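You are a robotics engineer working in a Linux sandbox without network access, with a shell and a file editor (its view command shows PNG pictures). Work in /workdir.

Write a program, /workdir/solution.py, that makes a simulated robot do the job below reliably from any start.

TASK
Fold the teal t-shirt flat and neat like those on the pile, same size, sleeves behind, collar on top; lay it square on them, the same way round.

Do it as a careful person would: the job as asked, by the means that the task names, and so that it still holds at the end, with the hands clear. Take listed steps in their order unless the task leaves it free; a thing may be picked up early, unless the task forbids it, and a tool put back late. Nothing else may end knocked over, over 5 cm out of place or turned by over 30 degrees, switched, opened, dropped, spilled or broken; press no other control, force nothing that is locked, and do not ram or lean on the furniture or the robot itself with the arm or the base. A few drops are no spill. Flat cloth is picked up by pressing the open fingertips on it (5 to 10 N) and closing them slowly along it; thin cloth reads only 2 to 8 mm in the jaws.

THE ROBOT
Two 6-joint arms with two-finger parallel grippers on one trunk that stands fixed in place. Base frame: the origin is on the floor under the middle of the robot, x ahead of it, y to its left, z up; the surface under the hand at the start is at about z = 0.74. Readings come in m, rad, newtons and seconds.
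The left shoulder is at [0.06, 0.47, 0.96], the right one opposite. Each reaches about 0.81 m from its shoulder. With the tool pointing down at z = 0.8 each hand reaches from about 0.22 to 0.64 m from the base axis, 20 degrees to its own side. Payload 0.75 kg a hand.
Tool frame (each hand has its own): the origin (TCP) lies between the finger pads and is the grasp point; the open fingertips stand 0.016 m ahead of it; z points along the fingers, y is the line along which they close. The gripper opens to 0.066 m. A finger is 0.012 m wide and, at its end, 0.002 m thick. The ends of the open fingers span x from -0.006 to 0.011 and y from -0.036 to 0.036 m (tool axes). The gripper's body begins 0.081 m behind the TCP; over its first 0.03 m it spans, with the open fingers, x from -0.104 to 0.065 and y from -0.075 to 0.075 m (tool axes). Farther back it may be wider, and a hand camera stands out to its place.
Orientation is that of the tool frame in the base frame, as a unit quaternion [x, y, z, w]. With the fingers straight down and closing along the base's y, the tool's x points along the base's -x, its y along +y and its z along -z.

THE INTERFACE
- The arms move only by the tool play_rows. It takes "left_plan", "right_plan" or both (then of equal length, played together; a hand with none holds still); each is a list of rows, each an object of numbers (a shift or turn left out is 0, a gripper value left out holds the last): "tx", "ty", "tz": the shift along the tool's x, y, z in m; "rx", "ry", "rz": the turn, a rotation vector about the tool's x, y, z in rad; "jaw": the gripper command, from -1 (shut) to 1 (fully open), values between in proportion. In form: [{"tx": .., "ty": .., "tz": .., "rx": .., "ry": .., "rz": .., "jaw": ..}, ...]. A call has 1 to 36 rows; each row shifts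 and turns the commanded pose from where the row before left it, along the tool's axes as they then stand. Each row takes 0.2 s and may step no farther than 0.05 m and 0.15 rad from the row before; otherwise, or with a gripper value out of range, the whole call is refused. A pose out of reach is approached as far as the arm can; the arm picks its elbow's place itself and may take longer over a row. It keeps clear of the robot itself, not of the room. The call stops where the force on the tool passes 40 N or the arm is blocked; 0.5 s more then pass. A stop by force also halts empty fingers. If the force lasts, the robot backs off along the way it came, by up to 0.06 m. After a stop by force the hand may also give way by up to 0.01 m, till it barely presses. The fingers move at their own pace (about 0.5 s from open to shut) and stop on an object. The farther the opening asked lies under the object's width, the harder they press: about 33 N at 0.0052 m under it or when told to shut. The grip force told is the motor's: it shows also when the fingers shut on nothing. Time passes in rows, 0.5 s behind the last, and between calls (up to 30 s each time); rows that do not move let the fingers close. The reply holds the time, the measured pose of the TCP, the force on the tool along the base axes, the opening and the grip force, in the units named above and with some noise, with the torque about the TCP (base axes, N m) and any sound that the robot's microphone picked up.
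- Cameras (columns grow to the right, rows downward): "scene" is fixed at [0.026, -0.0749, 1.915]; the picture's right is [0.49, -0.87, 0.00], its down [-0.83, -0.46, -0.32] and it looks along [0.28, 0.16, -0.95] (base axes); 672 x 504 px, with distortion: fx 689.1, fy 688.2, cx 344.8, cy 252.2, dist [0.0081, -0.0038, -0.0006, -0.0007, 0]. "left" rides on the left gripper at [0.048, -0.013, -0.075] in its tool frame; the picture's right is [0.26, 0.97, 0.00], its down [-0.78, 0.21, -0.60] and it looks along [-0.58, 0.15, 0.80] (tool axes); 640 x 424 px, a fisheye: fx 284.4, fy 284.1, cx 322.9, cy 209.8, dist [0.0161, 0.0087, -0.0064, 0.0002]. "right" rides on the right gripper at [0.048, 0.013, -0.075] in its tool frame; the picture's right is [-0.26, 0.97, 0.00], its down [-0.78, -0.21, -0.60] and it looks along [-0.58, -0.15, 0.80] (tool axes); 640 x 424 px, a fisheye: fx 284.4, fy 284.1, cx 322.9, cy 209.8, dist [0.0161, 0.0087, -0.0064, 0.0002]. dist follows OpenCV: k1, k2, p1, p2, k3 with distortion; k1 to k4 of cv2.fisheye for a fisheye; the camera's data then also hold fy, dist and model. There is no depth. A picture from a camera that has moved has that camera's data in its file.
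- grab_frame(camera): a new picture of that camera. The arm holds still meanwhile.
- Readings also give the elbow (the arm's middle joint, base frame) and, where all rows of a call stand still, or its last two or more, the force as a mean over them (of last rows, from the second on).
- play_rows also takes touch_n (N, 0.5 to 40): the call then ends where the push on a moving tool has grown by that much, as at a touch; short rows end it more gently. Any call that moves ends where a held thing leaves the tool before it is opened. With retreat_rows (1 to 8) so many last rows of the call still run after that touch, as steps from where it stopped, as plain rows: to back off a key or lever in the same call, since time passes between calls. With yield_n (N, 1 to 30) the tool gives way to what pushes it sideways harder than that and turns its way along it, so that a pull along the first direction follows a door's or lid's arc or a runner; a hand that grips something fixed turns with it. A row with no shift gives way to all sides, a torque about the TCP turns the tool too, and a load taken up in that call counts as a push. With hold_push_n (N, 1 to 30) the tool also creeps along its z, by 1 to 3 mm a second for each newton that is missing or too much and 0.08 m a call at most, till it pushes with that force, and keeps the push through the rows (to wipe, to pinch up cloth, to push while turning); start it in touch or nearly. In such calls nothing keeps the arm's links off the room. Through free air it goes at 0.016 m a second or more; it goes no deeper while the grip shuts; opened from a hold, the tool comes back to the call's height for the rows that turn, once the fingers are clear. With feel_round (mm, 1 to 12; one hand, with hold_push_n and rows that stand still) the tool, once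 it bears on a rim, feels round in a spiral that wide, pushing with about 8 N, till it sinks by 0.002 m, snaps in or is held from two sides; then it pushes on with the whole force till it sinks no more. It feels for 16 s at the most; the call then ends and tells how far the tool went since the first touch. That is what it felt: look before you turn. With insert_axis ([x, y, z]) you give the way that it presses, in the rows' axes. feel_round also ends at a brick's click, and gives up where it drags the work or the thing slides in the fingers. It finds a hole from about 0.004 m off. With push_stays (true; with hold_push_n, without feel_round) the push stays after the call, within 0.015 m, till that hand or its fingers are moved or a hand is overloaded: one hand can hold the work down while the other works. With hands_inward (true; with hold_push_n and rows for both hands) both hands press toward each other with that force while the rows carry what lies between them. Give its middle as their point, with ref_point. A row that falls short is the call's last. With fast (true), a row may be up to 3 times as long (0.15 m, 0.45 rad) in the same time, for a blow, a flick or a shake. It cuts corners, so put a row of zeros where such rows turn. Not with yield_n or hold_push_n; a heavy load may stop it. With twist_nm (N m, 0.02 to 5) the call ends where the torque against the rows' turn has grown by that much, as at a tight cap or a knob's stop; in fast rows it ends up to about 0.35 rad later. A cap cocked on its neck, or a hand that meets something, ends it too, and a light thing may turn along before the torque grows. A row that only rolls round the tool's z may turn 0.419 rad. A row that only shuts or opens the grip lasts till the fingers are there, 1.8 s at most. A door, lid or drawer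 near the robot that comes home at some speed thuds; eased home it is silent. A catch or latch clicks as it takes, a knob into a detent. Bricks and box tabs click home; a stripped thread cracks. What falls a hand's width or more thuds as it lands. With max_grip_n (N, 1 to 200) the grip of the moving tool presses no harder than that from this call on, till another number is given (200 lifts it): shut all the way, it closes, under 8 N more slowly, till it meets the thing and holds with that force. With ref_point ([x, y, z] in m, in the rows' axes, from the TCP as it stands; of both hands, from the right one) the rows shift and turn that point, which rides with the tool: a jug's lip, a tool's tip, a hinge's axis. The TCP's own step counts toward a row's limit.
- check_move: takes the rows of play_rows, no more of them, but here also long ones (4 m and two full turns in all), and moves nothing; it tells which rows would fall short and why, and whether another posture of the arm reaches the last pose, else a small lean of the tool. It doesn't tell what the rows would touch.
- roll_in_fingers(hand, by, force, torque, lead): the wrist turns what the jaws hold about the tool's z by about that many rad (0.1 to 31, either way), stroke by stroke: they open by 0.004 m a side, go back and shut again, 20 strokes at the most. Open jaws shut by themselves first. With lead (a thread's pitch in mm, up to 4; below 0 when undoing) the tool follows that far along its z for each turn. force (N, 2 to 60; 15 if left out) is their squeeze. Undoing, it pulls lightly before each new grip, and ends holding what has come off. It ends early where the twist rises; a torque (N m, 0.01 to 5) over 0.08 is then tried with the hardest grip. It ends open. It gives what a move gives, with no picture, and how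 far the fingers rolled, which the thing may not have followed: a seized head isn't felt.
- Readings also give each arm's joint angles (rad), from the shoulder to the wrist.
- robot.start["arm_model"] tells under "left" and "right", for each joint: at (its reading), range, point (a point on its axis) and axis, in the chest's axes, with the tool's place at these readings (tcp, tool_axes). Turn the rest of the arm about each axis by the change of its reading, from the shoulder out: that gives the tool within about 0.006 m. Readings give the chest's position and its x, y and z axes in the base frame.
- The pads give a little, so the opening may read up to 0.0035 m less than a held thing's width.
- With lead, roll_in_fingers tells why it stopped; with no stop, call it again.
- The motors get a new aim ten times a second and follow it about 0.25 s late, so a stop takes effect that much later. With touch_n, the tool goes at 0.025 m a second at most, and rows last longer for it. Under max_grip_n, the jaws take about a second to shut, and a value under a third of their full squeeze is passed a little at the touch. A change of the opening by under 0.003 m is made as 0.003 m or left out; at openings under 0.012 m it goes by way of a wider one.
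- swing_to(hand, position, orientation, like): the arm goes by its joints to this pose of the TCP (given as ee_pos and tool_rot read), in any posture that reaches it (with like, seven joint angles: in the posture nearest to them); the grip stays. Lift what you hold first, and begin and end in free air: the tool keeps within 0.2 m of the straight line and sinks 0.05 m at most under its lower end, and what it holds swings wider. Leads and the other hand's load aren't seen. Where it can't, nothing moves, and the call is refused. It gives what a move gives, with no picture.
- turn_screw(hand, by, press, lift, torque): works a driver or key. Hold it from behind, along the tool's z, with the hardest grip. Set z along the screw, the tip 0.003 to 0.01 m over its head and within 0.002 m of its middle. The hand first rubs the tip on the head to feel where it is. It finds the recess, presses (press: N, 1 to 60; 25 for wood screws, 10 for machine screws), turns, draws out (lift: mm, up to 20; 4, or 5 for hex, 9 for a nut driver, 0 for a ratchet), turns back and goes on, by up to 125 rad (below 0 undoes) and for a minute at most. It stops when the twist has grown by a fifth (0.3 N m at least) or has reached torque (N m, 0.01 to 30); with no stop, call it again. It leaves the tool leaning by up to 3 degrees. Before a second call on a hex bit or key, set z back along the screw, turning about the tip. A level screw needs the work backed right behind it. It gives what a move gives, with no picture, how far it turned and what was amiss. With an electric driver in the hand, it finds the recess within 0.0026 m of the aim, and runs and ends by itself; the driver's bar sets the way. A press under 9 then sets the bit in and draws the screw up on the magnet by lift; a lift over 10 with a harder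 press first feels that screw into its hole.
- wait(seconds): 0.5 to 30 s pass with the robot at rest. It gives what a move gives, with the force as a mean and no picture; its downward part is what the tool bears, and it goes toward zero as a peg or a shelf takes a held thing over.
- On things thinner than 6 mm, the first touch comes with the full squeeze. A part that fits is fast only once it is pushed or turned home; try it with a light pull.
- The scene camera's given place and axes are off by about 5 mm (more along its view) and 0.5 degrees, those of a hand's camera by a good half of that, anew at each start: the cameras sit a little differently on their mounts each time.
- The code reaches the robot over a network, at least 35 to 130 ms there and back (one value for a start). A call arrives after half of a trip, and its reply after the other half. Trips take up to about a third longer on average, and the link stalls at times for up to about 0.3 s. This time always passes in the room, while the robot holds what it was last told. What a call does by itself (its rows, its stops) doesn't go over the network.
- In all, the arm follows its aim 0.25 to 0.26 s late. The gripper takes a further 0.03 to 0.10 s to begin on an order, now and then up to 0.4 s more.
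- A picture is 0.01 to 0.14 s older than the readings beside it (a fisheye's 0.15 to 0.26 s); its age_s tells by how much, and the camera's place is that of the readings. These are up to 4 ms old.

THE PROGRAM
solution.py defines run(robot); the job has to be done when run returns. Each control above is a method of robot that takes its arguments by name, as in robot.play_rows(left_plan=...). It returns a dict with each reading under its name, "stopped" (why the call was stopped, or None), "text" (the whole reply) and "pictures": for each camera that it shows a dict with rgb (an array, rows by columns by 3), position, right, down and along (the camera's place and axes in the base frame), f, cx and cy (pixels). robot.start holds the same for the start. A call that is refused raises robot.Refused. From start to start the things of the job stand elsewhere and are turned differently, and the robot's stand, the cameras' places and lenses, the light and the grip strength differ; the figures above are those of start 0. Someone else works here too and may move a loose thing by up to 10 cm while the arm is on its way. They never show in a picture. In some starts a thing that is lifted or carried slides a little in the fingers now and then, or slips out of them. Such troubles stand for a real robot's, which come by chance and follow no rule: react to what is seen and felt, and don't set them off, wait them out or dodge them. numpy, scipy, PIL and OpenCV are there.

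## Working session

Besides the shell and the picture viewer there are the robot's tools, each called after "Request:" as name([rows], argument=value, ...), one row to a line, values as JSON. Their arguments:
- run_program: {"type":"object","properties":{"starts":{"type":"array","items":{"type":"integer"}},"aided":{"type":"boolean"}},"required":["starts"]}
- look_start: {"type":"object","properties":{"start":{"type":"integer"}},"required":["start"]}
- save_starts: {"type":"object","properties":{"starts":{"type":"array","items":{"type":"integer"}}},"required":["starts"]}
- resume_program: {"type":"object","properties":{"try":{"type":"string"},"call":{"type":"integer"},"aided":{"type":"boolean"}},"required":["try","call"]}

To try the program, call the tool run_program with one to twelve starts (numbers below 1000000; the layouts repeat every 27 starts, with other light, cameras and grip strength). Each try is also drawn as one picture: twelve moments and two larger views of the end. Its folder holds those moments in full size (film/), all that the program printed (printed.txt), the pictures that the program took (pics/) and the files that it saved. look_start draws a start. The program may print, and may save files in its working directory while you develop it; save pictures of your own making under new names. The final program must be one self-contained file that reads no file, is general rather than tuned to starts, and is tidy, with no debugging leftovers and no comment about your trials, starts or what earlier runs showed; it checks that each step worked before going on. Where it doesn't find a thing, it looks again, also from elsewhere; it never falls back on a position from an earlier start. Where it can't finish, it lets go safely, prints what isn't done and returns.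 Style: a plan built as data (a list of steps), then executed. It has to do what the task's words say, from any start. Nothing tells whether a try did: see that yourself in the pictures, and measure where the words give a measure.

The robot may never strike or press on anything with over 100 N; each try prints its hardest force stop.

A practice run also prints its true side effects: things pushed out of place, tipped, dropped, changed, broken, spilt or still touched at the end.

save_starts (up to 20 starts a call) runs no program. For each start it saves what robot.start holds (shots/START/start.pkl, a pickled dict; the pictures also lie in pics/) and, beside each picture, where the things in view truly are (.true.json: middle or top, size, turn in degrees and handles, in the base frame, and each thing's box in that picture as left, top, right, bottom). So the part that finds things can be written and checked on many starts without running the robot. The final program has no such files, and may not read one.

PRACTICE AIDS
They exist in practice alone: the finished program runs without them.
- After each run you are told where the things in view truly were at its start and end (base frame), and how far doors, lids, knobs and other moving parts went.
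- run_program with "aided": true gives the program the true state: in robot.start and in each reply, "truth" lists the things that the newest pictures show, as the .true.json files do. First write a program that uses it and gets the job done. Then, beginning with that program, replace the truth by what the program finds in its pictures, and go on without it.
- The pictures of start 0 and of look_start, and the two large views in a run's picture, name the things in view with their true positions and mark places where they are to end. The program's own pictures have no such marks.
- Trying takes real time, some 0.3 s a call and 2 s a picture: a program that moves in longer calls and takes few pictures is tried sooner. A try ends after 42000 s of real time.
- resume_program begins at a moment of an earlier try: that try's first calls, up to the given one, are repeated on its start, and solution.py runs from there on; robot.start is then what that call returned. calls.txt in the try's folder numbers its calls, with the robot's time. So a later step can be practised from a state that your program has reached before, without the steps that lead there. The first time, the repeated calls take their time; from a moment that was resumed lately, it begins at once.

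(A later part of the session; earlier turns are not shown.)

```bash
cd /workdir/dev && cat rig.py
```

```text
# ---------------------------------------------------------------- moving

class Trouble(Exception):
    """A step did not work out."""


XY, Z, HEADING, LEAN, OPENING, PUSH = slice(0, 2), 2, 3, slice(4, 6), 6, 7
PARTS = {"xy": XY, "height": Z, "heading": HEADING, "lean": LEAN, "opening": OPENING, "push": PUSH}
STIFFNESS = np.array([240.0, 240, 240, 130, 130, 100])   # of the joints, N m / rad
MOST_LEAN = 49 * DEG    # beyond it the wrist straightens and loses a freedom
DOWN = np.diag([-1.0, 1.0, -1.0])


def pose(xy, height, heading=0.0, lean=(0.0, 0.0), opening=FULL_OPENING):
    """A hand's pose: the point between the fingertips, its height over the table, the heading
    (square to the closing line), the way and angle by which the fingers point off the vertical,
    the opening, and the downward push."""
    return np.array([*xy, height, heading, *lean, opening, 0.0], float)


def changed(p, **parts):
    p = p.copy()
    for name, value in parts.items():
        p[PARTS[name]] = value
    return p


def tool_axes(p):
    return turn([p[LEAN][1], -p[LEAN][0], 0]) @ turn([0, 0, p[HEADING]]) @ DOWN


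def tips_from_tcp(axes):
    """From the TCP to the point between the fingertips, at the height of their lower corners."""
    return TIP * axes[:, 2] + [0, 0, min(0.011 * axes[2, 0], -0.006 * axes[2, 0]) - TABLE]


def tcp_of(p):
    return p[:3] - tips_from_tcp(tool_axes(p))


def drawn_back(p, distance):
    """The pose moved back along the fingers."""
    return p - np.r_[distance * tool_axes(p)[:, 2], np.zeros(5)]


class Rig:
    """The robot, commanded in true poses: its joint and camera errors are allowed for."""

    def __init__(self, robot):
        self.robot, self.reading = robot, robot.start
        chest = np.array(robot.start["chest position"], float)
        self.chain = {h: Chain(robot.start["arm_model"][h], chest) for h in HANDS}
        self.errors = {"left": np.zeros(12), "right": np.zeros(12), "scene": np.zeros(6)}
        self.mount, self.command, self.at = {}, {}, {}
        for hand in HANDS:
            view = View(hand, robot.start["pictures"][hand])
            tcp, axes = self.read_pose(hand)
            self.mount[hand] = (axes.T @ (view.position - tcp), view.axes @ axes)
            self.at[hand] = pose((0, 0), 0)
            self.take_stock(hand)

    def read_pose(self, hand):
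        return (np.array(self.reading[hand + "_ee_pos"], float),
                Rotation.from_quat(self.reading[hand + "_tool_rot"]).as_matrix())

    def joints(self, hand):
        return np.array(self.reading[hand + "_joint angles"], float)[Chain.USED]

    def width(self, hand):
        return self.reading[hand + "_gripper_width"]

    def holds(self, hand):
        return self.width(hand) > 0.0006 and self.reading[hand + "_grip_force"] > 1.0

    def measured(self, hand):
        """The hand's true pose now."""
        tcp, axes = self.chain[hand].forward(self.joints(hand) + self.errors[hand][:6])
        off = axes[:2, 2]
        lean = off / (np.linalg.norm(off) + 1e-9) * np.arccos(np.clip(-axes[2, 2], -1, 1))
        heading = turn_of(turn([-lean[1], lean[0], 0]) @ axes @ DOWN)[2]
        heading += 2 * np.pi * np.round((self.at[hand][HEADING] - heading) / (2 * np.pi))
        return np.r_[tcp + tips_from_tcp(axes), heading, lean, self.width(hand), 0.0]

    def take_stock(self, hand):
        """Go on from where the hand is, after a move that was cut short."""
        self.command[hand] = (*self.read_pose(hand), self.joints(hand), np.zeros(6))
        self.at[hand] = changed(self.measured(hand), opening=self.at[hand][OPENING])

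    def trim(self, hands):
        """Let the next move make up for what the hands, at rest in free air, are off their poses."""
        for hand in hands:
            (tcp, axes, *rest), aimed, got = self.command[hand], self.at[hand], self.measured(hand)
            self.command[hand] = (tcp + tcp_of(got) - tcp_of(aimed), tool_axes(got) @ tool_axes(aimed).T @ axes, *rest)

    def spare_reach(self, hand, p):
        """How much farther out from the shoulder the wrist could go."""
        wrist = tcp_of(p) - 0.2 * tool_axes(p)[:, 2] - self.chain[hand].shoulder
        out, up = np.hypot(wrist[0], wrist[1]), wrist[2]
        if up < 0.094:
            return 0.302 + np.sqrt(max(0.09 - (up - 0.047) ** 2, 0)) - out
        return np.sqrt(max(0.606 ** 2 - up * up, 0)) - out

    def leaned(self, hand, p, along=None, spare=0.02):
        """The pose with the fingers leaned just enough to reach it, if need be only along one line."""
        way = p[XY] - self.chain[hand].shoulder[:2]
        if along is not None:
            way = unit(along) * (way @ unit(along))
        way = way / np.linalg.norm(way)
        tries = [changed(p, lean=p[LEAN] + way * angle) for angle in np.arange(0, 49, 1.5) * DEG]
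        tries = [p] + [t for t in tries if np.linalg.norm(t[LEAN]) < MOST_LEAN]
        return max(tries, key=lambda t: min(self.spare_reach(hand, t), spare))

    def rows(self, hand, poses):
        """Rows for these poses. Each joint is led by as much as its friction makes it trail."""
        chain, offset = self.chain[hand], self.errors[hand][:6]
        (tcp, axes, joints, way), rows = self.command[hand], []
        for p in poses:
            goal = chain.inverse(tcp_of(p), tool_axes(p), joints + offset)
            if goal is None:
                raise Trouble(f"the {hand} hand cannot reach {np.round(p[XY], 2)}")
            lever = np.linalg.norm((tcp_of(p) - 0.2 * tool_axes(p)[:, 2] - chain.shoulder)[:2])
            friction = np.array([0.13, 1.5 * lever, 0.42, 0.1, 0.17, 0.22]) * DEG
            sag = np.array([0, 0.73 - 2 * lever, -0.33, 0, 0.2, 0]) * DEG
            way = np.clip(way + 3 * (goal - offset - joints) / friction, -1, 1)
            joints = goal - offset
            give = -p[PUSH] * chain.solve(goal)[2][2] / STIFFNESS
            next_tcp, next_axes = chain.forward(joints + way * friction + sag + give)
            step = np.r_[axes.T @ (next_tcp - tcp), turn_of(axes.T @ next_axes),
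                         np.clip(2 * p[OPENING] / FULL_OPENING - 1, -1, 1)]
            rows.append(dict(zip(("tx", "ty", "tz", "rx", "ry", "rz", "jaw"), step.tolist())))
            tcp, axes = next_tcp, next_axes
        return rows, (tcp, axes, joints, way)

    def play(self, paths, **options):
        """Play lists of poses, one row each; tells whether all rows ran in full."""
        count = max(len(path) for path in paths.values())
        for first in range(0, count, 36):
            parts = {h: (list(path) + [path[-1]] * count)[first:min(first + 36, count)]
                     for h, path in paths.items()}
            made = {h: self.rows(h, part) for h, part in parts.items()}
            self.reading = self.robot.play_rows(**{h + "_plan": m[0] for h, m in made.items()}, **options)
            for hand, (_, command) in made.items():
                self.command[hand], self.at[hand] = command, parts[hand][-1]
            short = self.reading["stopped"] or "out of reach" in self.reading["text"]
            self.note(list(made), short)  # DEV
            if short:
                for hand in made:
                    self.take_stock(hand)
                return False
        return True

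    def through(self, goals, speed, spin):
        """Rows along straight legs through each hand's goal poses, the hands keeping in step."""
        goals = {h: np.atleast_2d(g) for h, g in goals.items()}
        paths = {h: [self.at[h]] for h in goals}
        for leg in range(max(len(g) for g in goals.values())):
            steps = {h: g[min(leg, len(g) - 1)] - paths[h][-1] for h, g in goals.items()}
            seconds = max(max(np.linalg.norm(s[:3]) / speed, np.linalg.norm(s[3:6]) / spin,
                              abs(s[OPENING]) / 0.08, abs(s[PUSH]) / 15)
                          for s in steps.values())
            count = max(1, int(np.ceil(seconds / 0.2 - 0.05)))
            for hand, step in steps.items():
                start = paths[hand][-1]
                paths[hand] += [start + step * k / count for k in range(1, count + 1)]
        return {h: path[1:] for h, path in paths.items()}

    def move(self, goals, speed=0.15, spin=0.55, **options):
        return self.play(self.through(goals, speed, spin), **options)

    def can_reach(self, hand, poses):
        """Whether the arm could go through these poses from where it is."""
        try:
            text = self.robot.check_move(**{hand + "_plan": self.rows(hand, poses)[0]})["text"]
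        except (Trouble, self.robot.Refused) as e:
            say('   check', e)  # DEV
            return False
        say('   check', text[:300])  # DEV
        return "would fall short" not in text

    def place(self, view, errors=None):
        """The true place and axes of a picture's camera."""
        errors = self.errors[view.name] if errors is None else errors
        if view.name == "scene":
            return view.told[0] + errors[3:], view.told[1] @ turn(errors[:3])
        tcp, axes = self.chain[view.name].forward(view.joints + errors[:6])
        spot, look = self.mount[view.name]
        return tcp + axes @ (spot + errors[9:]), look @ turn(errors[6:9]) @ axes.T

    def look(self, camera):
        if camera != "scene":
            self.reading = self.robot.wait(seconds=0.5)
        view = View(camera, self.robot.grab_frame(camera=camera)["pictures"][camera])
        if camera != "scene":
            spot, look = self.mount[camera]
            axes = view.axes.T @ look
            view.joints = self.chain[camera].inverse(view.position - axes @ spot, axes, self.joints(camera))
        view.position, view.axes = self.place(view)
        self.keep(view)  # DEV
        return view

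    def parked(self, hand):
        return pose((0.32, 0.44 * SIDE[hand]), 0.20, -30 * DEG * SIDE[hand])

    def park(self):
        self.move({hand: self.parked(hand) for hand in HANDS})

    def view_from(self, hand, target, height, heading, tilt=0.0):
        """A picture of a place from a hand's camera, with the other hand out of the way."""
        back = (height + 0.09) * np.tan(18 * DEG + tilt) - 0.048 - 0.09 * np.sin(tilt)
        xy = np.asarray(target) - unit(heading) * back
        xy[0] = max(xy[0], 0.29 if height < 0.13 else 0.25)
        for _ in range(40):
            p = self.leaned(hand, pose(xy, height, heading, unit(heading) * tilt), spare=0.025)
            if self.spare_reach(hand, p) > 0.024 and np.linalg.norm(p[LEAN]) < max(tilt + 5 * DEG, 20 * DEG):
                break
            xy = xy + (self.chain[hand].shoulder[:2] - xy) * 0.025
        self.move({hand: p, OTHER[hand]: self.parked(OTHER[hand])})
        return self.look(hand)


# ---------------------------------------------------------------- finding things

ERROR_SIZES = {"scene": np.r_[[0.4 * DEG] * 3, 0.004, 0.004, 0.008],
               "left": np.r_[np.array([1.5, 1, 1, 4, 3, 4, 0.3, 0.3, 0.3]) * DEG, [0.003] * 3]}
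ERROR_SIZES["right"] = ERROR_SIZES["left"]


def fit_shape(shape, guess, leeway, points, first_gate=0.04):
    """The numbers with which an outline best runs through the points, and which points it meets."""
    guess, leeway = np.array(guess, float), np.array(leeway, float)
    numbers = guess
    for gate in np.geomspace(first_gate, 0.003, 16):
        miss = outside_by(shape(numbers), points)[0]
        weight = 1 / (1 + (miss / gate) ** 2) / 0.005
        slope = np.array([np.clip(outside_by(shape(numbers + 1e-4 * step), points)[0] - miss, -1e-4, 1e-4)
                          for step in np.diag(leeway)]) * weight / 1e-4
        numbers = numbers - leeway * np.linalg.solve(slope @ slope.T + np.eye(len(guess)),
                                                     slope @ (miss * weight) + (numbers - guess) / leeway)
    return numbers, np.abs(outside_by(shape(numbers), points)[0]) < 0.005


def cut_off(polygon, beyond):
    """What is left of a polygon without the part where the linear measure is positive."""
    kept = []
    for a, b, far_a, far_b in zip(polygon, np.roll(polygon, -1, 0), beyond, np.roll(beyond, -1)):
        if far_a <= 0:
            kept.append(a)
        if far_a * far_b < 0:
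            kept.append(a + (b - a) * far_a / (far_a - far_b))
    return np.array(kept)


# A shirt is told by: its frame, each side's width at the hem and at the shoulder, and where it begins.
WIDTHS, BEGIN = {"left": slice(3, 5), "right": slice(5, 7)}, 7
UNFOLDED = np.array([0.3, 0.3, 0.3, 0.3, -0.01])


def shirt_shape(numbers):
    outline = cut_off(SHIRT, numbers[BEGIN] - SHIRT[:, 0])
    for side in HANDS:
        low, high = numbers[WIDTHS[side]]
        outline = cut_off(outline, SIDE[side] * outline[:, 1] - low - (high - low) * outline[:, 0] / 0.335)
    return Frame(*numbers[:3]).to_base(outline)


def fit_shirt(guesses, points, first_gate=0.04):
    """The best of the fits from these guesses, and which points it meets."""
    return max((fit_shape(shirt_shape, g, np.r_[0.1, 0.1, 0.3, np.where(np.isclose(g[3:], UNFOLDED), 1e-9, 0.01)],
                          points, first_gate) for g in guesses), key=lambda fit: fit[1].sum())


def other_cloth(views, shirt):
    """The middle of the largest patch of teal on the table that is not the shirt, or None."""
    grid = Frame(0.5, 0, 0).grid(0.35, 0.75, 0.01)
    seen = np.zeros(grid.shape[:2], np.float32)
    for view in views:
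        at = np.argwhere(shown_at(view, colours(view.rgb)["teal"], grid, PILE_EDGE))
        spots = grid[tuple(at.T)]
        below = spots + (spots - view.position[:2]) * (PILE_EDGE - CLOTH) / (view.position[2] - PILE_EDGE)
        seen[tuple(at[outside_by(shirt_shape(shirt), below)[0] > 0.02].T)] += 1
    share = cv2.GaussianBlur(np.sqrt(seen), (0, 0), 5)
    return grid[np.unravel_index(share.argmax(), share.shape)] if share.max() > 0.25 else None


def patch_near(views, colour, near, top, radius, least):
    """The middle of the patch of a colour, of at least some area, that lies nearest to a place; or None."""
    grid = Frame(*near, 0).grid(radius, radius, 0.002)
    seen = np.any([shown_at(view, colours(view.rgb)[colour], grid, top) for view in views], 0)
    count, labels = cv2.connectedComponents(cv2.morphologyEx(seen.astype(np.uint8), cv2.MORPH_CLOSE, np.ones((9, 9))))
    patches = [grid[labels == k] for k in range(1, count)]
    return min((np.median(patch, 0) for patch in patches if len(patch) * 0.002 ** 2 > least),
               key=lambda middle: np.linalg.norm(middle - near), default=None)


def fit_folded(views, near, top):
    """The frame of a folded shirt that lies print up around a place, or None."""
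    yellow = patch_near(views, "yellow", near, top, 0.17, 6e-4)
    red = None if yellow is None else patch_near(views, "red", yellow, top, 0.085, 2e-4)
    if red is None:
        return None
    heading = np.arctan2(*(Frame(0, 0, 33 * DEG).to_own(yellow - red))[::-1])
    guess = np.r_[Frame(*yellow, heading).to_base(-DISC), heading]
    points = edge_points(views, 0.02, top - 0.022)
    numbers, met = fit_shape(lambda n: Frame(*n).to_base(FOLDED), guess, (0.01, 0.01, 0.1),
                             points[np.linalg.norm(points - guess[:2], axis=1) < 0.14], 0.02)
    return Frame(*numbers) if met.sum() > 15 else None


def calibrate(rig, views, shirt):
    """Fit the joint and camera errors, and the shirt's place, to pictures of the open shirt."""
    names = ("scene", "left", "right")
    cuts = np.cumsum([len(ERROR_SIZES[n]) for n in names])
    sizes = np.concatenate([ERROR_SIZES[n] for n in names] + [[1.0] * 3])
    slots = dict(zip(names + ("shirt",), np.split(np.arange(len(sizes)), cuts)))
    seen = [(view, view.rays(cloth_edges(view)[0])) for view in views]

    def landed(x, view, rays):
        points, reach = meet_level(*rig.place(view, x[slots[view.name]]), rays, CLOTH)
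        return Frame(*x[-3:]).to_own(points), reach

    x = np.concatenate([rig.errors[n] for n in names] + [shirt.numbers()])
    for gate in np.geomspace(0.04, 0.004, 18):
        curvature, gradient, misses = np.eye(len(x)), np.r_[(x / sizes)[:-3], 0, 0, 0], []
        for view, rays in seen:
            if len(rays) < 20:
                continue
            points, reach = landed(x, view, rays)
            miss, normal = outside_by(SHIRT, points)
            weight = min(1, np.sqrt(60 / len(rays))) / (0.001 + reach / view.focal[0]) / (1 + (miss / gate) ** 2)
            slope = np.zeros((len(x), len(rays)))
            for k in np.r_[slots[view.name], slots["shirt"]]:
                moved = landed(x + 1e-4 * sizes * (np.arange(len(x)) == k), view, rays)[0]
                slope[k] = ((moved - points) * normal).sum(1) * weight / 1e-4
            curvature += slope @ slope.T
            gradient += slope @ (miss * weight)
            misses.append(np.abs(miss[np.abs(miss) < 0.02]))
        x = x - np.linalg.solve(curvature, gradient) * sizes
    rig.errors.update({name: x[slots[name]] for name in names})
    for hand in HANDS:
        rig.at[hand] = changed(rig.measured(hand), opening=rig.at[hand][OPENING])
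    for view in views:
        view.position, view.axes = rig.place(view)
    return Frame(*x[-3:]), np.median(np.concatenate(misses))
```

```bash
cd /workdir/dev && cat job.py
```

```text
# ---------------------------------------------------------------- the job

HALF_WIDTH = 0.075      # from the shirt's middle line to the fold of a side
HALF_FOLD = 0.185       # from the hem to the fold across the shirt
LENGTH = SHIRT[:, 0].max()
HEM_X = 0.305           # the hem lies here while the sides are folded,
ASIDE = 0.035           # this far off the robot's middle, for both hands to reach;
NEAR_HEM_X = 0.25       # and here when the shoulders are taken
PACKET_X = 0.6          # the middle of the folded shirt lies here while the pile is before it
ROOM = 0.3              # the folding needs the table this far to each side
CUFF_GRIP, CORNER_GRIP, SHOULDER_GRIP = (0.2605, 0.197), (0.016, 0.1185), 0.305
# Looks at the open shirt that calibrate the arms: place on the shirt, height, heading, tilt.
SURVEY = ([((0.12, 0.06), 0.24, 0, 0), ((0.24, 0.08), 0.22, -80, 0)],
          [((0.26, 0.16), 0.10, 0, 0), ((0.33, 0.05), 0.10, -35, 30), ((0.27, 0.15), 0.12, -130, 0),
           ((0.06, 0.10), 0.12, -90, 0), ((0.02, -0.09), 0.09, -60, 25), ((0.2, 0.15), 0.14, 40, 0)])


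class Job:
    """What is known of the shirt and the pile, and the steps that work on them."""

    def __init__(self, robot):
        self.rig = Rig(robot)
        self.shirt = None       # its numbers, as shirt_shape takes them
        self.aim = None         # the numbers that the present step is to give it
        self.pile = None        # frame of the pile's top shirt
        self.home = None        # where the pile lay before it was first moved
        self.laid = None        # frame of the shirt in that of the pile, once it lies on it
        self.pile_hand = None   # the hand on the pile's side

    @property
    def frame(self):
        return Frame(*self.shirt[:3])

    def width_at(self, u):
        return {h: np.interp(u, (0, 0.335), self.shirt[WIDTHS[h]]) for h in HANDS}

    def middle(self):
        """The frame in the middle of the shirt, once its sides are folded."""
        u = (self.shirt[BEGIN] + LENGTH) / 2
        width = self.width_at(u)
        return Frame(*self.frame.to_base((u, (width["left"] - width["right"]) / 2)), self.frame.heading)

    # ---- seeing

    def off_pile(self, points):
        return outside_by(self.pile.to_base(FOLDED), points)[0]

    def shirt_edges(self, views):
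        """Points on the table where these pictures show an edge of cloth that is not the pile's."""
        flat, high = edge_points(views), edge_points(views, base=PILE_EDGE)
        u, v = self.frame.to_own(flat).T
        doubled = (u < 0.33) & (np.where(v > 0, *(self.shirt[WIDTHS[h]][0] for h in HANDS)) < 0.2)
        points = np.where(doubled[:, None], edge_points(views, 0.022 if self.shirt[BEGIN] > 0 else 0.012), flat)
        return points[(np.minimum(self.off_pile(flat), self.off_pile(high)) > 0.015) & (np.hypot(u - 0.18, v) < 0.42)]

    def shift_at(self, spot, points, radius, leeway):
        """How far the outline around a spot lies from its measured place, and how many points say so."""
        outline = shirt_shape(self.shirt) - spot
        shift, met = fit_shape(lambda n: Frame(*(spot + n[:2]), n[2]).to_base(outline), np.zeros(3),
                               (leeway, leeway, 0.03), points[np.linalg.norm(points - spot, axis=1) < radius], radius / 4)
        return shift[:2], met.sum()

    def follow(self, expected, leeway, lying):
        """While the hands hold the shirt, find its place from the part that lies flat."""
        self.rig.trim(HANDS)
        self.shirt[:3] = expected.numbers()
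        points = self.shirt_edges([self.rig.look(camera) for camera in ("scene", *HANDS)])
        points = points[lying(*expected.to_own(points).T)]
        self.shirt[:3], met = fit_shape(lambda n: shirt_shape(np.r_[n, self.shirt[3:]]), self.shirt[:3], leeway, points)
        say('follow', show(self.frame), show(expected), met.sum(), len(points))  # DEV
        return self.frame

    def measure(self, *shapes):
        """Look at the shirt from both sides and from above, and fit the best of the shapes it may have."""
        tag('look')  # DEV
        self.shirt = shapes[0].copy()
        middle = self.frame.to_base((max(0.2, (self.shirt[BEGIN] + LENGTH) / 2), 0))
        views = [self.rig.view_from(h, middle + (0, SIDE[h] * 0.07), 0.22, -SIDE[h] * 80 * DEG) for h in HANDS]
        self.rig.park()
        points = self.shirt_edges(views + [self.rig.look("scene")])
        shifts = [(0, 0), (0.07, 0), (-0.07, 0), (0, 0.07), (0, -0.07)]
        self.shirt, met = fit_shirt([shape + np.r_[shift, np.zeros(6)] for shape in shapes for shift in shifts], points)
        stray = np.sum(outside_by(shirt_shape(self.shirt), points)[0] > 0.025)
        say('found', show(self.frame), (self.shirt[3:] * 1000).round(0), met.sum(), len(points), 'stray', stray)  # DEV
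        if met.sum() < 50 or stray > 0.15 * met.sum():
            raise Trouble("the shirt does not have the shape it should have")

    def find_folded(self, near, top):
        """The frame of the folded shirt that lies on top around a place."""
        tag('pile')  # DEV
        for heading, aside in ((70, 0), (-70, -0.1), (40, 0.1)):
            views = [self.rig.view_from(self.pile_hand, near + (0, aside), top + 0.18, a * DEG) for a in (0, heading)]
            found = fit_folded(views, near, TABLE + top)
            if found is not None:
                say('folded', show(found))  # DEV
                return found
        raise Trouble("the pile was not found")

    def find_pile(self, near):
        if self.laid is None:
            self.pile = self.find_folded(near, PILE_HEIGHT)
        else:
            shirt = self.find_folded(near, STACK_HEIGHT)
            heading = shirt.heading - self.laid.heading
            self.pile = Frame(*Frame(*shirt.origin, heading).to_base(-self.laid.origin), heading)

    # ---- touching

    def go(self, goals, speed=0.15):
        if not self.rig.move(goals, speed):
            raise Trouble("a move was cut short")

    def hover(self, goals):
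        """Bring the open hands over their goals and take their pictures."""
        tag('over')  # DEV
        self.go({h: changed(drawn_back(p, 0.085), opening=FULL_OPENING) for h, p in goals.items()})
        views = [self.rig.look(h) for h in goals]
        self.rig.trim(goals)
        return views

    def hover_over_shirt(self, goals):
        """Hover, and see that the shirt still lies where it was measured; gives its edges."""
        points = self.shirt_edges(self.hover(goals))
        shift, met = self.shift_at(np.mean([p[XY] for p in goals.values()], 0), points, 0.25, 0.03)
        still = np.sum(np.abs(outside_by(shirt_shape(self.shirt), points)[0]) < 0.008)
        say('hover', still, met, len(points), (shift * 1000).round(1))  # DEV
        if still < max(12, 0.7 * met):
            raise Trouble("the shirt is not where it was")
        return points

    def press(self, goals, force):
        rig = self.rig
        self.go({h: drawn_back(p, 0.034) for h, p in goals.items()}, 0.1)
        rig.trim(goals)
        tag('down')  # DEV
        self.go({h: drawn_back(p, 0.008) for h, p in goals.items()}, 0.05)
        self.go({h: [p, changed(p, push=force)] for h, p in goals.items()}, 0.013)
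        self.go({h: changed(rig.at[h], height=min(rig.at[h][Z], rig.measured(h)[Z])) for h in goals}, 0.03)

    def shove(self, paths, force):
        """Press at the first pose of each path and slide what lies there along the rest."""
        rig = self.rig
        self.press({h: path[0] for h, path in paths.items()}, force)
        tag('shove')  # DEV
        self.go({h: [changed(p, height=rig.at[h][Z], push=force) for p in path[1:]] for h, path in paths.items()}, 0.07)
        self.go({h: [changed(rig.at[h], xy=2 * rig.at[h][XY] - rig.measured(h)[XY])] * 3 + [changed(rig.at[h], push=0)]
                 for h in paths}, 0.04)
        self.withdraw(paths)

    def pinch(self, grips, force, thickness, tilt=0.0, roll=3 * DEG, lead=0.0):
        """Take edges of the shirt: one fingertip presses on it and the other slides in from the table.
        Each grip is: the place on the cloth, the way out over the edge, the hand's heading, its opening."""
        rig = self.rig

        def hand_pose(hand, inner):
            _, out, heading, opening = grips[hand]
            lean = unit(heading) * tilt - unit(out) * roll
            return rig.leaned(hand, pose(inner + unit(out) * opening / 2, thickness, heading, lean, opening), heading, 0.015)

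        inner = {h: grip[0] for h, grip in grips.items()}
        points = self.hover_over_shirt({h: hand_pose(h, inner[h]) for h in grips})
        for hand, spot in inner.items():
            inner[hand] = spot + self.shift_at(spot, points, 0.06, 0.003)[0]
            say('aim', hand, (self.frame.axes @ (inner[hand] - spot) * 1000).round(1))  # DEV
        self.press({h: hand_pose(h, inner[h]) for h in grips}, force)
        tag('close')  # DEV
        paths = {}
        for hand, (_, out, _, opening) in grips.items():
            wide = rig.at[hand]
            shut = changed(wide, xy=inner[hand] - unit(out) * lead, opening=0, height=wide[Z] - np.sin(roll) * opening / 2)
            paths[hand] = [wide + (shut - wide) * f for f in np.linspace(0, 1 - 0.013 / opening, 5)[1:]] + [shut] * 3
        rig.play(paths)
        peek(self, 'close', grips)  # DEV
        if not self.holding():
            raise Trouble("a hand did not get the cloth")

    def holding(self):
        return all(self.rig.holds(hand) for hand in HANDS)

    def carry(self, paths, speed, laying=False):
        """Carry the cloth with both hands. If it slips, the other hand finishes laying it or else takes it back."""
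        rig = self.rig
        paths = {h: [rig.at[h]] + [rig.leaned(h, p, spare=0.015) for p in path] for h, path in paths.items()}
        if rig.move({h: path[1:] for h, path in paths.items()}, speed) and self.holding():
            return
        reached = np.argmin([np.linalg.norm((p - rig.at["left"])[:3]) for p in paths["left"]])
        rig.move({h: path[reached:] if laying else path[reached::-1] for h, path in paths.items()}, speed)
        if not laying:
            raise Trouble("the cloth slipped from a hand")

    def release(self, ways, opening, rise):
        """Open the hands and stroke the edges that they held down flat, each along its own way."""
        rig, paths = self.rig, {}
        tag('open')  # DEV
        for hand, way in ways.items():
            held = rig.at[hand]
            opened = changed(held, xy=held[XY] + way / np.linalg.norm(way) * 0.01, opening=opening)
            stroked = changed(opened, xy=opened[XY] + way, height=held[Z] + rise)
            paths[hand] = [rig.leaned(hand, p, spare=0.01) for p in (opened, opened, stroked)]
        rig.move(paths, 0.05)
        self.withdraw(ways)

    def withdraw(self, hands):
        tag('up')  # DEV
        paths = {}
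        for hand in hands:
            p = changed(self.rig.at[hand], push=0)
            lifted = [changed(p, xy=p[XY] - p[LEAN] * back, height=p[Z] + up) for back, up in ((0.01, 0.035), (0.04, 0.11))]
            paths[hand] = [self.rig.leaned(hand, q, spare=0.01) for q in lifted]
        self.rig.move(paths)

    def let_go(self):
        """Open the hands where they are, and take them away."""
        rig = self.rig
        low = [h for h in HANDS if rig.at[h][OPENING] < 0.01 or rig.at[h][Z] < 0.08]
        if low:
            rig.move({h: changed(rig.at[h], push=0, height=rig.at[h][Z] + 0.004) for h in low})
            rig.move({h: changed(rig.at[h], opening=max(0.03, rig.at[h][OPENING])) for h in low})
            self.withdraw(low)
        rig.park()
        rig.trim(HANDS)

    def look_again(self):
        """Find out how things lie after a step went wrong."""
        if self.pile is not None:
            self.find_pile(self.pile.origin)
            if self.laid is None:
                self.measure(*[shape for shape in (self.shirt, self.aim) if shape is not None])

    def slide_shirt(self, spots, stops, headings, force):
        """Press on spots of the shirt and slide it so that its middle runs through these frames."""
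        rig, start = self.rig, self.middle() if len(spots) == 1 else self.frame
        way = stages(start, stops)
        height = 0.006 if self.shirt[BEGIN] > 0 else 0.003
        paths = {h: [pose(now.to_base(spot), height, now.heading + headings[h]) for now in way] for h, spot in spots.items()}
        paths = {h: [rig.leaned(h, p, p[HEADING]) for p in path] for h, path in paths.items()}
        self.aim = np.r_[stops[-1].to_base(start.to_own(self.shirt[:2])), stops[-1].heading, self.shirt[3:]]
        self.hover_over_shirt({h: path[0] for h, path in paths.items()})
        self.shove(paths, force)
        self.measure(self.aim)

    def slide_pile(self, goal, within, via=None):
        """Press on the middle of the pile and slide it to a goal. It turns only while it is on its way."""
        rig, hand = self.rig, self.pile_hand
        top = PILE_HEIGHT if self.laid is None else STACK_HEIGHT
        for _ in range(3):
            start = self.pile
            if start.lies_at(goal, within, 5 * DEG):
                return
            if via is None or start.lies_at(goal, 0.08, np.pi):
                detour = max(0, abs(goal.heading - start.heading) / 3 - np.linalg.norm(goal.origin - start.origin))
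                via = (start.origin + goal.origin) / 2 + (0, SIDE[hand] * min(detour, 0.05))
            legs = [np.linalg.norm(via - end.origin) for end in (start, goal)]
            way = stages(start, [Frame(*via, start.toward(goal, legs[0] / sum(legs)).heading), goal])
            path = [pose(now.origin, PILE_HEIGHT + (-0.003 if self.laid is None else 0.008),
                         now.heading - SIDE[hand] * 10 * DEG) for now in way]
            path = [rig.leaned(hand, p, p[HEADING]) for p in path]
            views = self.hover({hand: changed(path[0], height=top)})
            disc = patch_near(views, "yellow", self.pile.to_base(DISC), TABLE + top, 0.06, 2e-4)
            say('disc', disc is not None and self.pile.to_own(disc))  # DEV
            if disc is None or np.linalg.norm(self.pile.to_own(disc) - DISC) > 0.035:
                raise Trouble("the pile is not where it was")
            self.home = self.home or self.pile
            self.shove({hand: path}, 6.0)
            self.pile, via = goal, None
            self.find_pile(goal.origin)
            pprobe(self, 'pile')  # DEV
        if not self.pile.lies_at(goal, 2 * within, 10 * DEG):
            raise Trouble("the pile does not slide into place")

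    # ---- the steps

    def survey(self):
        """Find the open shirt, calibrate the arms and cameras on it, and find the pile."""
        rig = self.rig
        tag('survey')  # DEV
        rig.park()
        guesses = [np.r_[x, y, a, UNFOLDED] for x in (0.22, 0.32) for y in (-0.12, 0, 0.12) for a in (-0.2, 0.2)]
        views = [rig.look("scene")]
        shirt, met = fit_shirt(guesses, edge_points(views))
        if met.sum() < 60:
            views += [rig.view_from(h, (0.42, SIDE[h] * 0.1), 0.24, 0.0) for h in HANDS]
            shirt, met = fit_shirt(guesses, edge_points(views))
        if met.sum() < 60:
            raise Trouble("the open shirt was not found")
        frame = Frame(*shirt[:3])
        for stage in SURVEY:
            for hand in HANDS:
                views += [rig.view_from(hand, frame.to_base((u, SIDE[hand] * v)), height,
                                        SIDE[hand] * heading * DEG, tilt * DEG)
                          for (u, v), height, heading, tilt in stage]
            rig.park()
            frame, miss = calibrate(rig, views, frame)
        self.shirt, around = np.r_[frame.numbers(), UNFOLDED], [rig.look(c) for c in ("scene", *HANDS)]
        moved = fit_shirt([self.shirt], edge_points(around[:1]))[0] - self.shirt
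        say('calibrated', show(frame), miss, moved[:3])  # DEV
        if miss > 0.0015 or np.linalg.norm(moved[:2]) > 0.005:
            raise Trouble("the pictures of the shirt do not agree")
        near = other_cloth(around, self.shirt)
        if near is None:
            around += [rig.view_from(h, (0.55, SIDE[h] * 0.45), 0.24, 0.0) for h in HANDS]
            near = other_cloth(around, self.shirt)
        if near is None:
            raise Trouble("the pile was not found")
        self.pile_hand = "left" if near[1] > 0 else "right"
        self.find_pile(near)
        rig.park()

    def make_room(self):
        """Slide the pile aside if it lies where the shirt is to be folded."""
        side = SIDE[self.pile_hand]
        lacking = ROOM - (side * self.pile.to_base(FOLDED)[:, 1]).min()
        if lacking > 0.012:
            self.slide_pile(Frame(*(self.pile.origin + (0, side * lacking)), self.pile.heading), 0.012)
            self.rig.park()

    def straighten(self):
        """Slide the open shirt with both hands to where its sides can be taken."""
        goal = Frame(HEM_X, -SIDE[self.pile_hand] * ASIDE, 0)
        for _ in range(3):
            if self.frame.lies_at(goal, 0.014, 4 * DEG):
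                return
            self.slide_shirt({h: (0.2, SIDE[h] * 0.095) for h in HANDS}, [goal],
                             {h: -SIDE[h] * 35 * DEG for h in HANDS}, 5.0)
        if not self.frame.lies_at(goal, 0.025, 7 * DEG):
            raise Trouble("the shirt does not slide into place")

    def fold_side(self, side, cuff_slack, **more):
        """Take a cuff and the hem's corner, and fold that side over the shirt's back."""
        if self.width_at(0)[side] > 0.2:
            self.turn_side_over(side, cuff_slack, **more)
        if np.abs(self.shirt[WIDTHS[side]] - HALF_WIDTH).max() > 0.025:
            raise Trouble(f"the {side} side is not folded to the pile's width")

    def turn_side_over(self, side, cuff_slack, deeper=0.0):
        rig, frame, sign, cuff, corner = self.rig, self.frame, SIDE[side], side, OTHER[side]
        spots = {cuff: np.multiply(CUFF_GRIP, (1, sign)), corner: np.multiply(np.add(CORNER_GRIP, (deeper, -deeper)), (1, sign))}
        headings = {cuff: -sign * 2 * DEG, corner: sign * 45 * DEG}
        openings, slack, arch = {cuff: 0.03, corner: 0.034 + 1.4 * deeper}, {cuff: cuff_slack, corner: 0.007}, {cuff: 0.8, corner: 1.1}
        self.pinch({h: (frame.to_base(spots[h]), frame.heading + headings[h] + sign * np.pi / 2,
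                        frame.heading + headings[h], openings[h]) for h in HANDS}, 6.0, 0.002, lead=-0.002)

        goal = Frame(HEM_X, sign * ASIDE, 0)
        tag('drag')  # DEV
        self.carry({h: [changed(rig.at[h], xy=now.to_base(spots[h]), height=0.014, push=0, heading=now.heading + headings[h])
                        for now in stages(frame, [goal])] for h in HANDS}, 0.08)
        now = self.follow(goal, (0.01, 0.01, 0.05), lambda u, v: sign * v < 0.04)
        self.aim = self.shirt.copy()
        self.aim[WIDTHS[side]] = HALF_WIDTH

        arcs = {h: [] for h in HANDS}
        for hand in HANDS:
            start, (u, v), hinge = rig.at[hand], spots[hand], sign * (HALF_WIDTH + slack[hand])
            for share in np.arange(1, 13) / 12:
                p = changed(start, xy=now.to_base((u, hinge + (v - hinge) * np.cos(np.pi * share))),
                            height=arch[hand] * abs(v - hinge) * np.sin(np.pi * share) + 0.012 + 0.004 * share,
                            lean=start[LEAN] * (1 - share))
                if hand == corner:
                    p[HEADING] -= sign * 70 * DEG * share
                    p[LEAN] += unit(now.heading + sign * 70 * DEG) * 35 * DEG * share
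                arcs[hand].append(p)
        tag('arc')  # DEV
        self.carry({h: arc[:7] for h, arc in arcs.items()}, 0.12)
        self.carry({h: arc[7:] for h, arc in arcs.items()}, 0.12, laying=True)
        self.release({cuff: -sign * now.axes[1] * 0.02, corner: -sign * now.axes[1] * 0.001}, 0.022, 0.004)
        probe(self, 'open')  # DEV
        self.measure(self.aim)

    def fold_in_half(self, press=-0.02, **more):
        """Take the shoulders with both hands and lay them on the hem."""
        if self.shirt[BEGIN] < 0:
            hand, goal = OTHER[self.pile_hand], Frame(NEAR_HEM_X + LENGTH / 2 - 0.005, 0, 0)
            for _ in range(2):
                if not self.middle().lies_at(goal, 0.018, 6 * DEG):
                    self.slide_shirt({hand: (press, 0)}, [goal], {hand: 0.0}, 5.0)
            self.turn_shoulders_over(**more)
        if abs(self.shirt[BEGIN] - HALF_FOLD) > 0.025:
            raise Trouble("the shirt is not folded to the pile's length")

    def turn_shoulders_over(self, inward=0.028, opening=0.054, lands=0.02, wipe=0.02, low=0.042, back=42, force=5.0,
                            lead=0.006, taut=0.003, grip=0.305, roll=3):
        rig, frame, width = self.rig, self.frame, self.width_at(0.33)
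        splay, tilt, top = 22 * DEG, 21 * DEG, 0.155
        self.pinch({h: (frame.to_base((grip, SIDE[h] * (width[h] - inward))), frame.heading + SIDE[h] * splay,
                        frame.heading + SIDE[h] * (splay - np.pi / 2), opening) for h in HANDS},
                   force, 0.003, tilt, roll * DEG, lead)
        across = {h: frame.to_own(rig.measured(h)[XY])[1] + SIDE[h] * taut for h in HANDS}

        def held(hand, place, height, share):
            heading = place.heading + SIDE[hand] * (splay * (1 - 2 * share) - np.pi / 2)
            lean = unit(heading) * tilt + place.axes[0] * back * DEG * share ** 2
            return pose(place.to_base((0, across[hand])), height, heading, lean, 0)

        above = Frame(*frame.to_base((grip, 0)), frame.heading)
        tag('lift')  # DEV
        self.carry({h: [held(h, above, 0.015, 0), held(h, above, top, 0.3)] for h in HANDS}, 0.1)
        now = self.follow(Frame(*frame.to_base((0.08, 0)), frame.heading), (0.04, 0.005, 0.02),
                          lambda u, v: (u < 0.12) & (np.abs(v) < 0.14))
        probe(self, 'lift')  # DEV
        hem = self.width_at(0)
        goal = Frame(*now.to_base((lands, (hem["left"] - hem["right"] - width["left"] + width["right"]) / 2)), now.heading)
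        self.aim = np.r_[goal.to_base((grip, 0)), goal.heading + SIDE[self.pile_hand] * np.pi,
                         self.shirt[WIDTHS["right"]], self.shirt[WIDTHS["left"]], HALF_FOLD]
        tag('lay')  # DEV
        self.carry({h: [held(h, above.toward(goal, np.sin(a)), low + (top - low) * np.cos(a), 0.3 + 0.7 * np.sin(a))
                        for a in np.linspace(0, 90, 9)[1:] * DEG] for h in HANDS}, 0.1, laying=True)
        self.release({h: unit(now.heading + SIDE[h] * (np.pi - splay)) * wipe for h in HANDS}, 0.03, 0.0)
        self.measure(self.aim)
        probe(self, 'half')  # DEV

    def turn_round(self):
        """Turn the folded shirt so that its collar lies away from the robot, and slide it out."""
        hand = OTHER[self.pile_hand]
        goal = Frame(PACKET_X, SIDE[hand] * 0.01, 0)
        for _ in range(3):
            if self.middle().lies_at(goal, 0.02, 7 * DEG):
                probe(self, 'round')  # DEV
                return
            heading = self.frame.heading
            turning = [Frame(0.45, SIDE[hand] * 0.08, a) for a in (heading, 0)] if abs(heading) > 30 * DEG else []
            self.slide_shirt({hand: (0, 0)}, turning + [goal], {hand: -SIDE[hand] * 25 * DEG}, 5.0)
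        raise Trouble("the folded shirt does not slide into place")

    def fetch_pile(self, gap=0.055):
        """Draw the pile in line with the folded shirt, between it and the robot."""
        self.find_pile(self.pile.origin)
        shirt = self.middle()
        goal = Frame(*shirt.to_base((FOLDED[0, 0] - gap - (LENGTH - self.shirt[BEGIN]) / 2, 0)), shirt.heading)
        say('goal', show(goal))  # DEV
        self.slide_pile(goal, 0.014, goal.origin + (0, SIDE[self.pile_hand] * 0.22))
        self.rig.park()

    def lay_on_pile(self, inset=0.018, wipe=0.015, high=0.09, low=0.018, roll=5, apart=0.044, ahead=0.0, force=6.0, back=0):
        """Take the fold with both hands and draw the shirt onto the pile."""
        pile, middle, tilt = self.pile, self.middle(), 16 * DEG
        grip = inset - (LENGTH - self.shirt[BEGIN]) / 2
        self.pinch({h: (middle.to_base((grip, SIDE[h] * apart)), middle.heading + np.pi,
                        middle.heading + SIDE[h] * np.pi / 2, inset + 0.016) for h in HANDS},
                   force, 0.004, -tilt, roll * DEG, 0.002)

        def held(hand, place, u, height, share):
            return pose(place.to_base((u, SIDE[hand] * apart)), height, place.heading + SIDE[hand] * np.pi / 2,
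                        -SIDE[hand] * place.axes[1] * tilt + place.axes[0] * back * DEG * share, 0)

        tag('lift')  # DEV
        self.carry({h: [held(h, middle, grip, 0.02, 0), held(h, middle, grip - 0.01, PILE_HEIGHT + 0.04, 1)] for h in HANDS}, 0.1)
        self.rig.trim(HANDS)
        tag('lay')  # DEV
        self.carry({h: [held(h, pile, u, PILE_HEIGHT + height, 1)
                        for u, height in ((0.085, high / 2), (0.04, 0.85 * high), (0.0, high), (grip + ahead + 0.03, 0.72 * high),
                                          (grip + ahead + 0.008, 0.04), (grip + ahead, low))]
                    for h in HANDS}, 0.08, laying=True)
        peek(self, 'lay', ('scene',))  # DEV
        self.release({h: -pile.axes[0] * wipe for h in HANDS}, 0.026, 0.004)
        self.laid = Frame(0, 0, 0)
        shirt = self.find_folded(pile.origin, STACK_HEIGHT)
        self.laid = Frame(*pile.to_own(shirt.origin), shirt.heading - pile.heading)
        say('laid', show(self.laid))  # DEV
        pprobe(self, 'laid')  # DEV

    def return_pile(self):
        """Slide the pile back to where it lay."""
        if self.home is not None:
            self.slide_pile(self.home, 0.015)
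        tag('end'); [self.rig.view_from(self.pile_hand, self.pile.origin, 0.24, self.pile.heading + a * DEG) for a in (0, -70, 70)]; pprobe(self, 'laid')  # DEV
        self.rig.park()
```

```bash
cd /workdir/dev && cat devlib.py e26.py build.py var.sh endv.py
```

```text
import time, pickle, os, sys
np.set_printoptions(precision=3, suppress=True, linewidth=220)
T0=time.time(); TAG=['']; NP=[0]; LOGF=open('log.txt','w',buffering=1)
def say(*a): print(*a,file=LOGF)
def _note(s,hands,short):
    L=s.reading
    for h in hands:
        m=s.measured(h); d=m-s.at[h]
        say(f"{TAG[0]:8s} t={L['clock']:.0f}/{time.time()-T0:.0f} {h[0]} xy={m[:2]} h={m[2]*1000:.1f} a={np.degrees(m[3:6]).round(0)} d={(d[:3]*1000).round(1)} F={L[h+'_contact_force']} w={m[6]*1000:.1f} g={L[h+'_grip_force']:.0f}")
    extra=[l for l in L['text'].split('\n') if not l.startswith(('left_','right_','clock','chest','pictures','truth','left joints','right joints','stops so'))]
    if extra: say('     |',' | '.join(extra)[:400])
def _keep(s,view):
    NP[0]+=1; view.tag=TAG[0]; view.at={h:s.at[h].copy() for h in HANDS}
    pickle.dump(view.__dict__,open(f'v{NP[0]:03d}_{TAG[0]}_{view.name}.pkl','wb'))
Rig.note=_note; Rig.keep=_keep
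def tag(t): TAG[0]=t
def truth(rig,name=''):
    r=rig.robot.grab_frame(camera='scene')
    v=View('scene',r['pictures']['scene']); v.position,v.axes=rig.place(v); tag(name); rig.keep(v)
    for t in r.get('truth',[]):
        if t['name']=='teal t-shirt':
            say('   TRUTH',name,{k:v for k,v in t.items() if k not in('box','name','corners')})
            o=np.array(t['own_corners']); h=(o[0]+o[1])/2; d=np.array(t['neck'])-h; say('   TRUE FRAME',h[:2],np.degrees(np.arctan2(d[1],d[0])).round(1))
            return t
def which(robot):
    p=np.array(robot.start['pictures']['scene']['position'])
    return min(STARTS,key=lambda i:np.linalg.norm(p-STARTS[i]))
def snap(rig,name,**more):
    """state for resuming"""
    pickle.dump(dict(errors=rig.errors,mount=rig.mount,command=rig.command,at=rig.at,chain={h:c.__dict__ for h,c in rig.chain.items()},clock=rig.reading['clock'],**more),open(f'snap_{name}.pkl','wb'))
    say('SNAP',name,rig.reading['clock'])
def show(f): return f'({f.origin[0]:.3f},{f.origin[1]:.3f},{np.degrees(f.heading):.1f})'
def restore(robot):
    import base64
    S=pickle.loads(base64.b64decode(SNAP)); rig=Rig.__new__(Rig); rig.robot=robot
    rig.errors,rig.mount,rig.command,rig.at=S['errors'],S['mount'],S['command'],S['at']; rig.chain={}
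    for h,d in S['chain'].items(): rig.chain[h]=Chain.__new__(Chain); rig.chain[h].__dict__=d
    rig.reading=robot.wait(seconds=0.5)
    return rig,S
PEEK={"hang","lay","laid"}; TRIES=1
def peek(job,name,cams):
    if name in PEEK:
        t=TAG[0]; tag(name)
        for c in cams: job.rig.look(c)
        tag(t)
def watch(job,k):
    rig=job.rig; t=TAG[0]; tag('watch')
    if k==0: rig.move({'left':pose((0.42,0.27),0.10,-90*DEG,unit(-90*DEG)*45*DEG)})
    else: rig.move({'left':rig.leaned('left',pose((0.36,max(-0.1,job.pile.origin[1]+0.3)),0.12,-80*DEG,unit(-70*DEG)*50*DEG))})
    tag(t)
def save(job,name):
    snap(job.rig,name,shirt=job.shirt,pile=job.pile.numbers(),carrier=job.pile_hand,home=job.home and job.home.numbers(),laid=job.laid and job.laid.numbers())
def load_job(robot):
    job=Job.__new__(Job); job.rig,S=restore(robot); job.shirt=S['shirt']; job.pile=Frame(*S['pile']); job.pile_hand=S['carrier']; job.aim=None
    job.home,job.laid=(Frame(*S[k]) if S.get(k) is not None else None for k in ('home','laid'))
    return job
def execute(job,plan):
    import traceback
    for name,step,kw in plan:
        for attempt in range(TRIES):
            say('=====',name,attempt,kw)
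            try:
                if attempt: job.look_again()
                job.aim=None; step(job,**kw); break
            except (Trouble,job.rig.robot.Refused) as e:
                say('TROUBLE',e); print('TROUBLE',name,e); job.let_go()
            except Exception:
                say(traceback.format_exc()); raise
        else: return
        save(job,name)

def probe(job,name):
    r=job.rig.robot.grab_frame(camera='scene')
    for t in r.get('truth',[]):
        if t['name']=='teal t-shirt':
            P=np.array(t['own_corners']+[t['neck']]); Q=np.c_[job.frame.to_own(P[:,:2]),P[:,2]-0.74]
            say('PROBE',name,' '.join('(%d,%d,%d)'%tuple(q*1000) for q in Q),'top',round((t['top_z']-0.74)*1000))

def pprobe(job,name):
    r=job.rig.robot.grab_frame(camera='right'); T=r.get('truth',[])
    ps=[t for t in T if t['name'].startswith('folded')]
    F=job.pile
    if ps:
        t=max(ps,key=lambda t:t['centre'][2]); F=Frame(*t['centre'][:2],np.radians(t['yaw']+90))
    for t in T:
        if t['name']=='teal t-shirt':
            P=np.array(t['own_corners']+[t['neck'],t['centre']]); Q=np.c_[F.to_own(P[:,:2]),P[:,2]-0.78]
            say('PPROBE',name,show(F),len(ps),' '.join('(%d,%d,%d)'%tuple(q*1000) for q in Q),'top',round((t['top_z']-0.78)*1000))


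def run(robot):
    global TRIES
    TRIES=2
    st=which(robot); job=Job(robot)
    D={'n':0.0,'d':0.004}; H={'l':0.075,'m':0.095,'h':0.115}
    w={0:'nl',1:'dm',3:'dh',14:'nl',18:'nm',26:'dh',9:'dl',21:'nm',4:'nh',7:'dl',12:'dm',22:'nh'}[st]
    say('VARIANT',w)
    def side(job,first): job.fold_side(job.pile_hand if first else OTHER[job.pile_hand], 0.016 if first else 0.010,deeper=D[w[0]])
    execute(job,[('survey',Job.survey,{}),('room',Job.make_room,{}),('slide',Job.straighten,{}),('flap1',side,dict(first=True)),('flap2',side,dict(first=False)),('half',Job.fold_in_half,{}),
      ('round',Job.turn_round,{}),('fetch',Job.fetch_pile,{}),('onpile',Job.lay_on_pile,dict(high=H[w[1]])),('back',Job.return_pile,{})])
import sys,glob,pickle,os,base64
st={}
for d in glob.glob('/workdir/shots/*'):
    st[int(os.path.basename(d))]=[round(float(x),4) for x in pickle.load(open(d+'/start.pkl','rb'))['pictures']['scene']['position']]
fs=[f for f in sys.argv[1:] if f.endswith('.py')]; sn=[f for f in sys.argv[1:] if f.endswith('.pkl')]
open('/workdir/solution.py','w').write(''.join(open('/workdir/dev/'+f).read() for f in fs)+f'\nSTARTS={st}\n'+(f'SNAP={base64.b64encode(open(sn[0],"rb").read())}\n' if sn else ''))
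#!/bin/bash
# var.sh eN.py snap 'dict(...)'
cd /workdir/dev && python3 build.py core.py rig.py devlib.py job.py $1 $2 && echo "VAR=$3" >> /workdir/solution.py && python3 -c "import ast;ast.parse(open('/workdir/solution.py').read())"
"""endv.py which dirs: top views of the end in the true pile frame (which: indices like 012)"""
exec(open('/workdir/dev/pl.py').read().replace("open('core","open('/workdir/dev/core").replace("open('rig","open('/workdir/dev/rig").split("if __name__")[0])
ims=[]; N=6
for d in sys.argv[2:]:
    l=[x for x in open(d+'/log.txt') if x.startswith('PPROBE laid')]
    if not l: continue
    x,y,a=eval(l[-1].split()[2]); F=Frame(x,y,np.radians(a)); fs=sorted(glob.glob(d+'/v*_end_right.pkl'))[-3:] or sorted(glob.glob(d+'/v*_mid_right.pkl'))[-3:]
    for k in sys.argv[1]:
        im=rect(lv(fs[int(k)]),F,0.797,res=0.00085)[:294,:294].copy(); P=((0.125-FOLDED[:,::-1])/0.00085).astype(np.int32); cv2.polylines(im,[P],True,(0,0,255),1); cv2.putText(im,d.split('/')[-1],(3,14),0,0.5,(0,0,255)); ims.append(im)
while len(ims)%N: ims.append(ims[0]*0)
cv2.imwrite('/workdir/pics/e.png',np.vstack([np.hstack(ims[i:i+N]) for i in range(0,len(ims),N)]))
```

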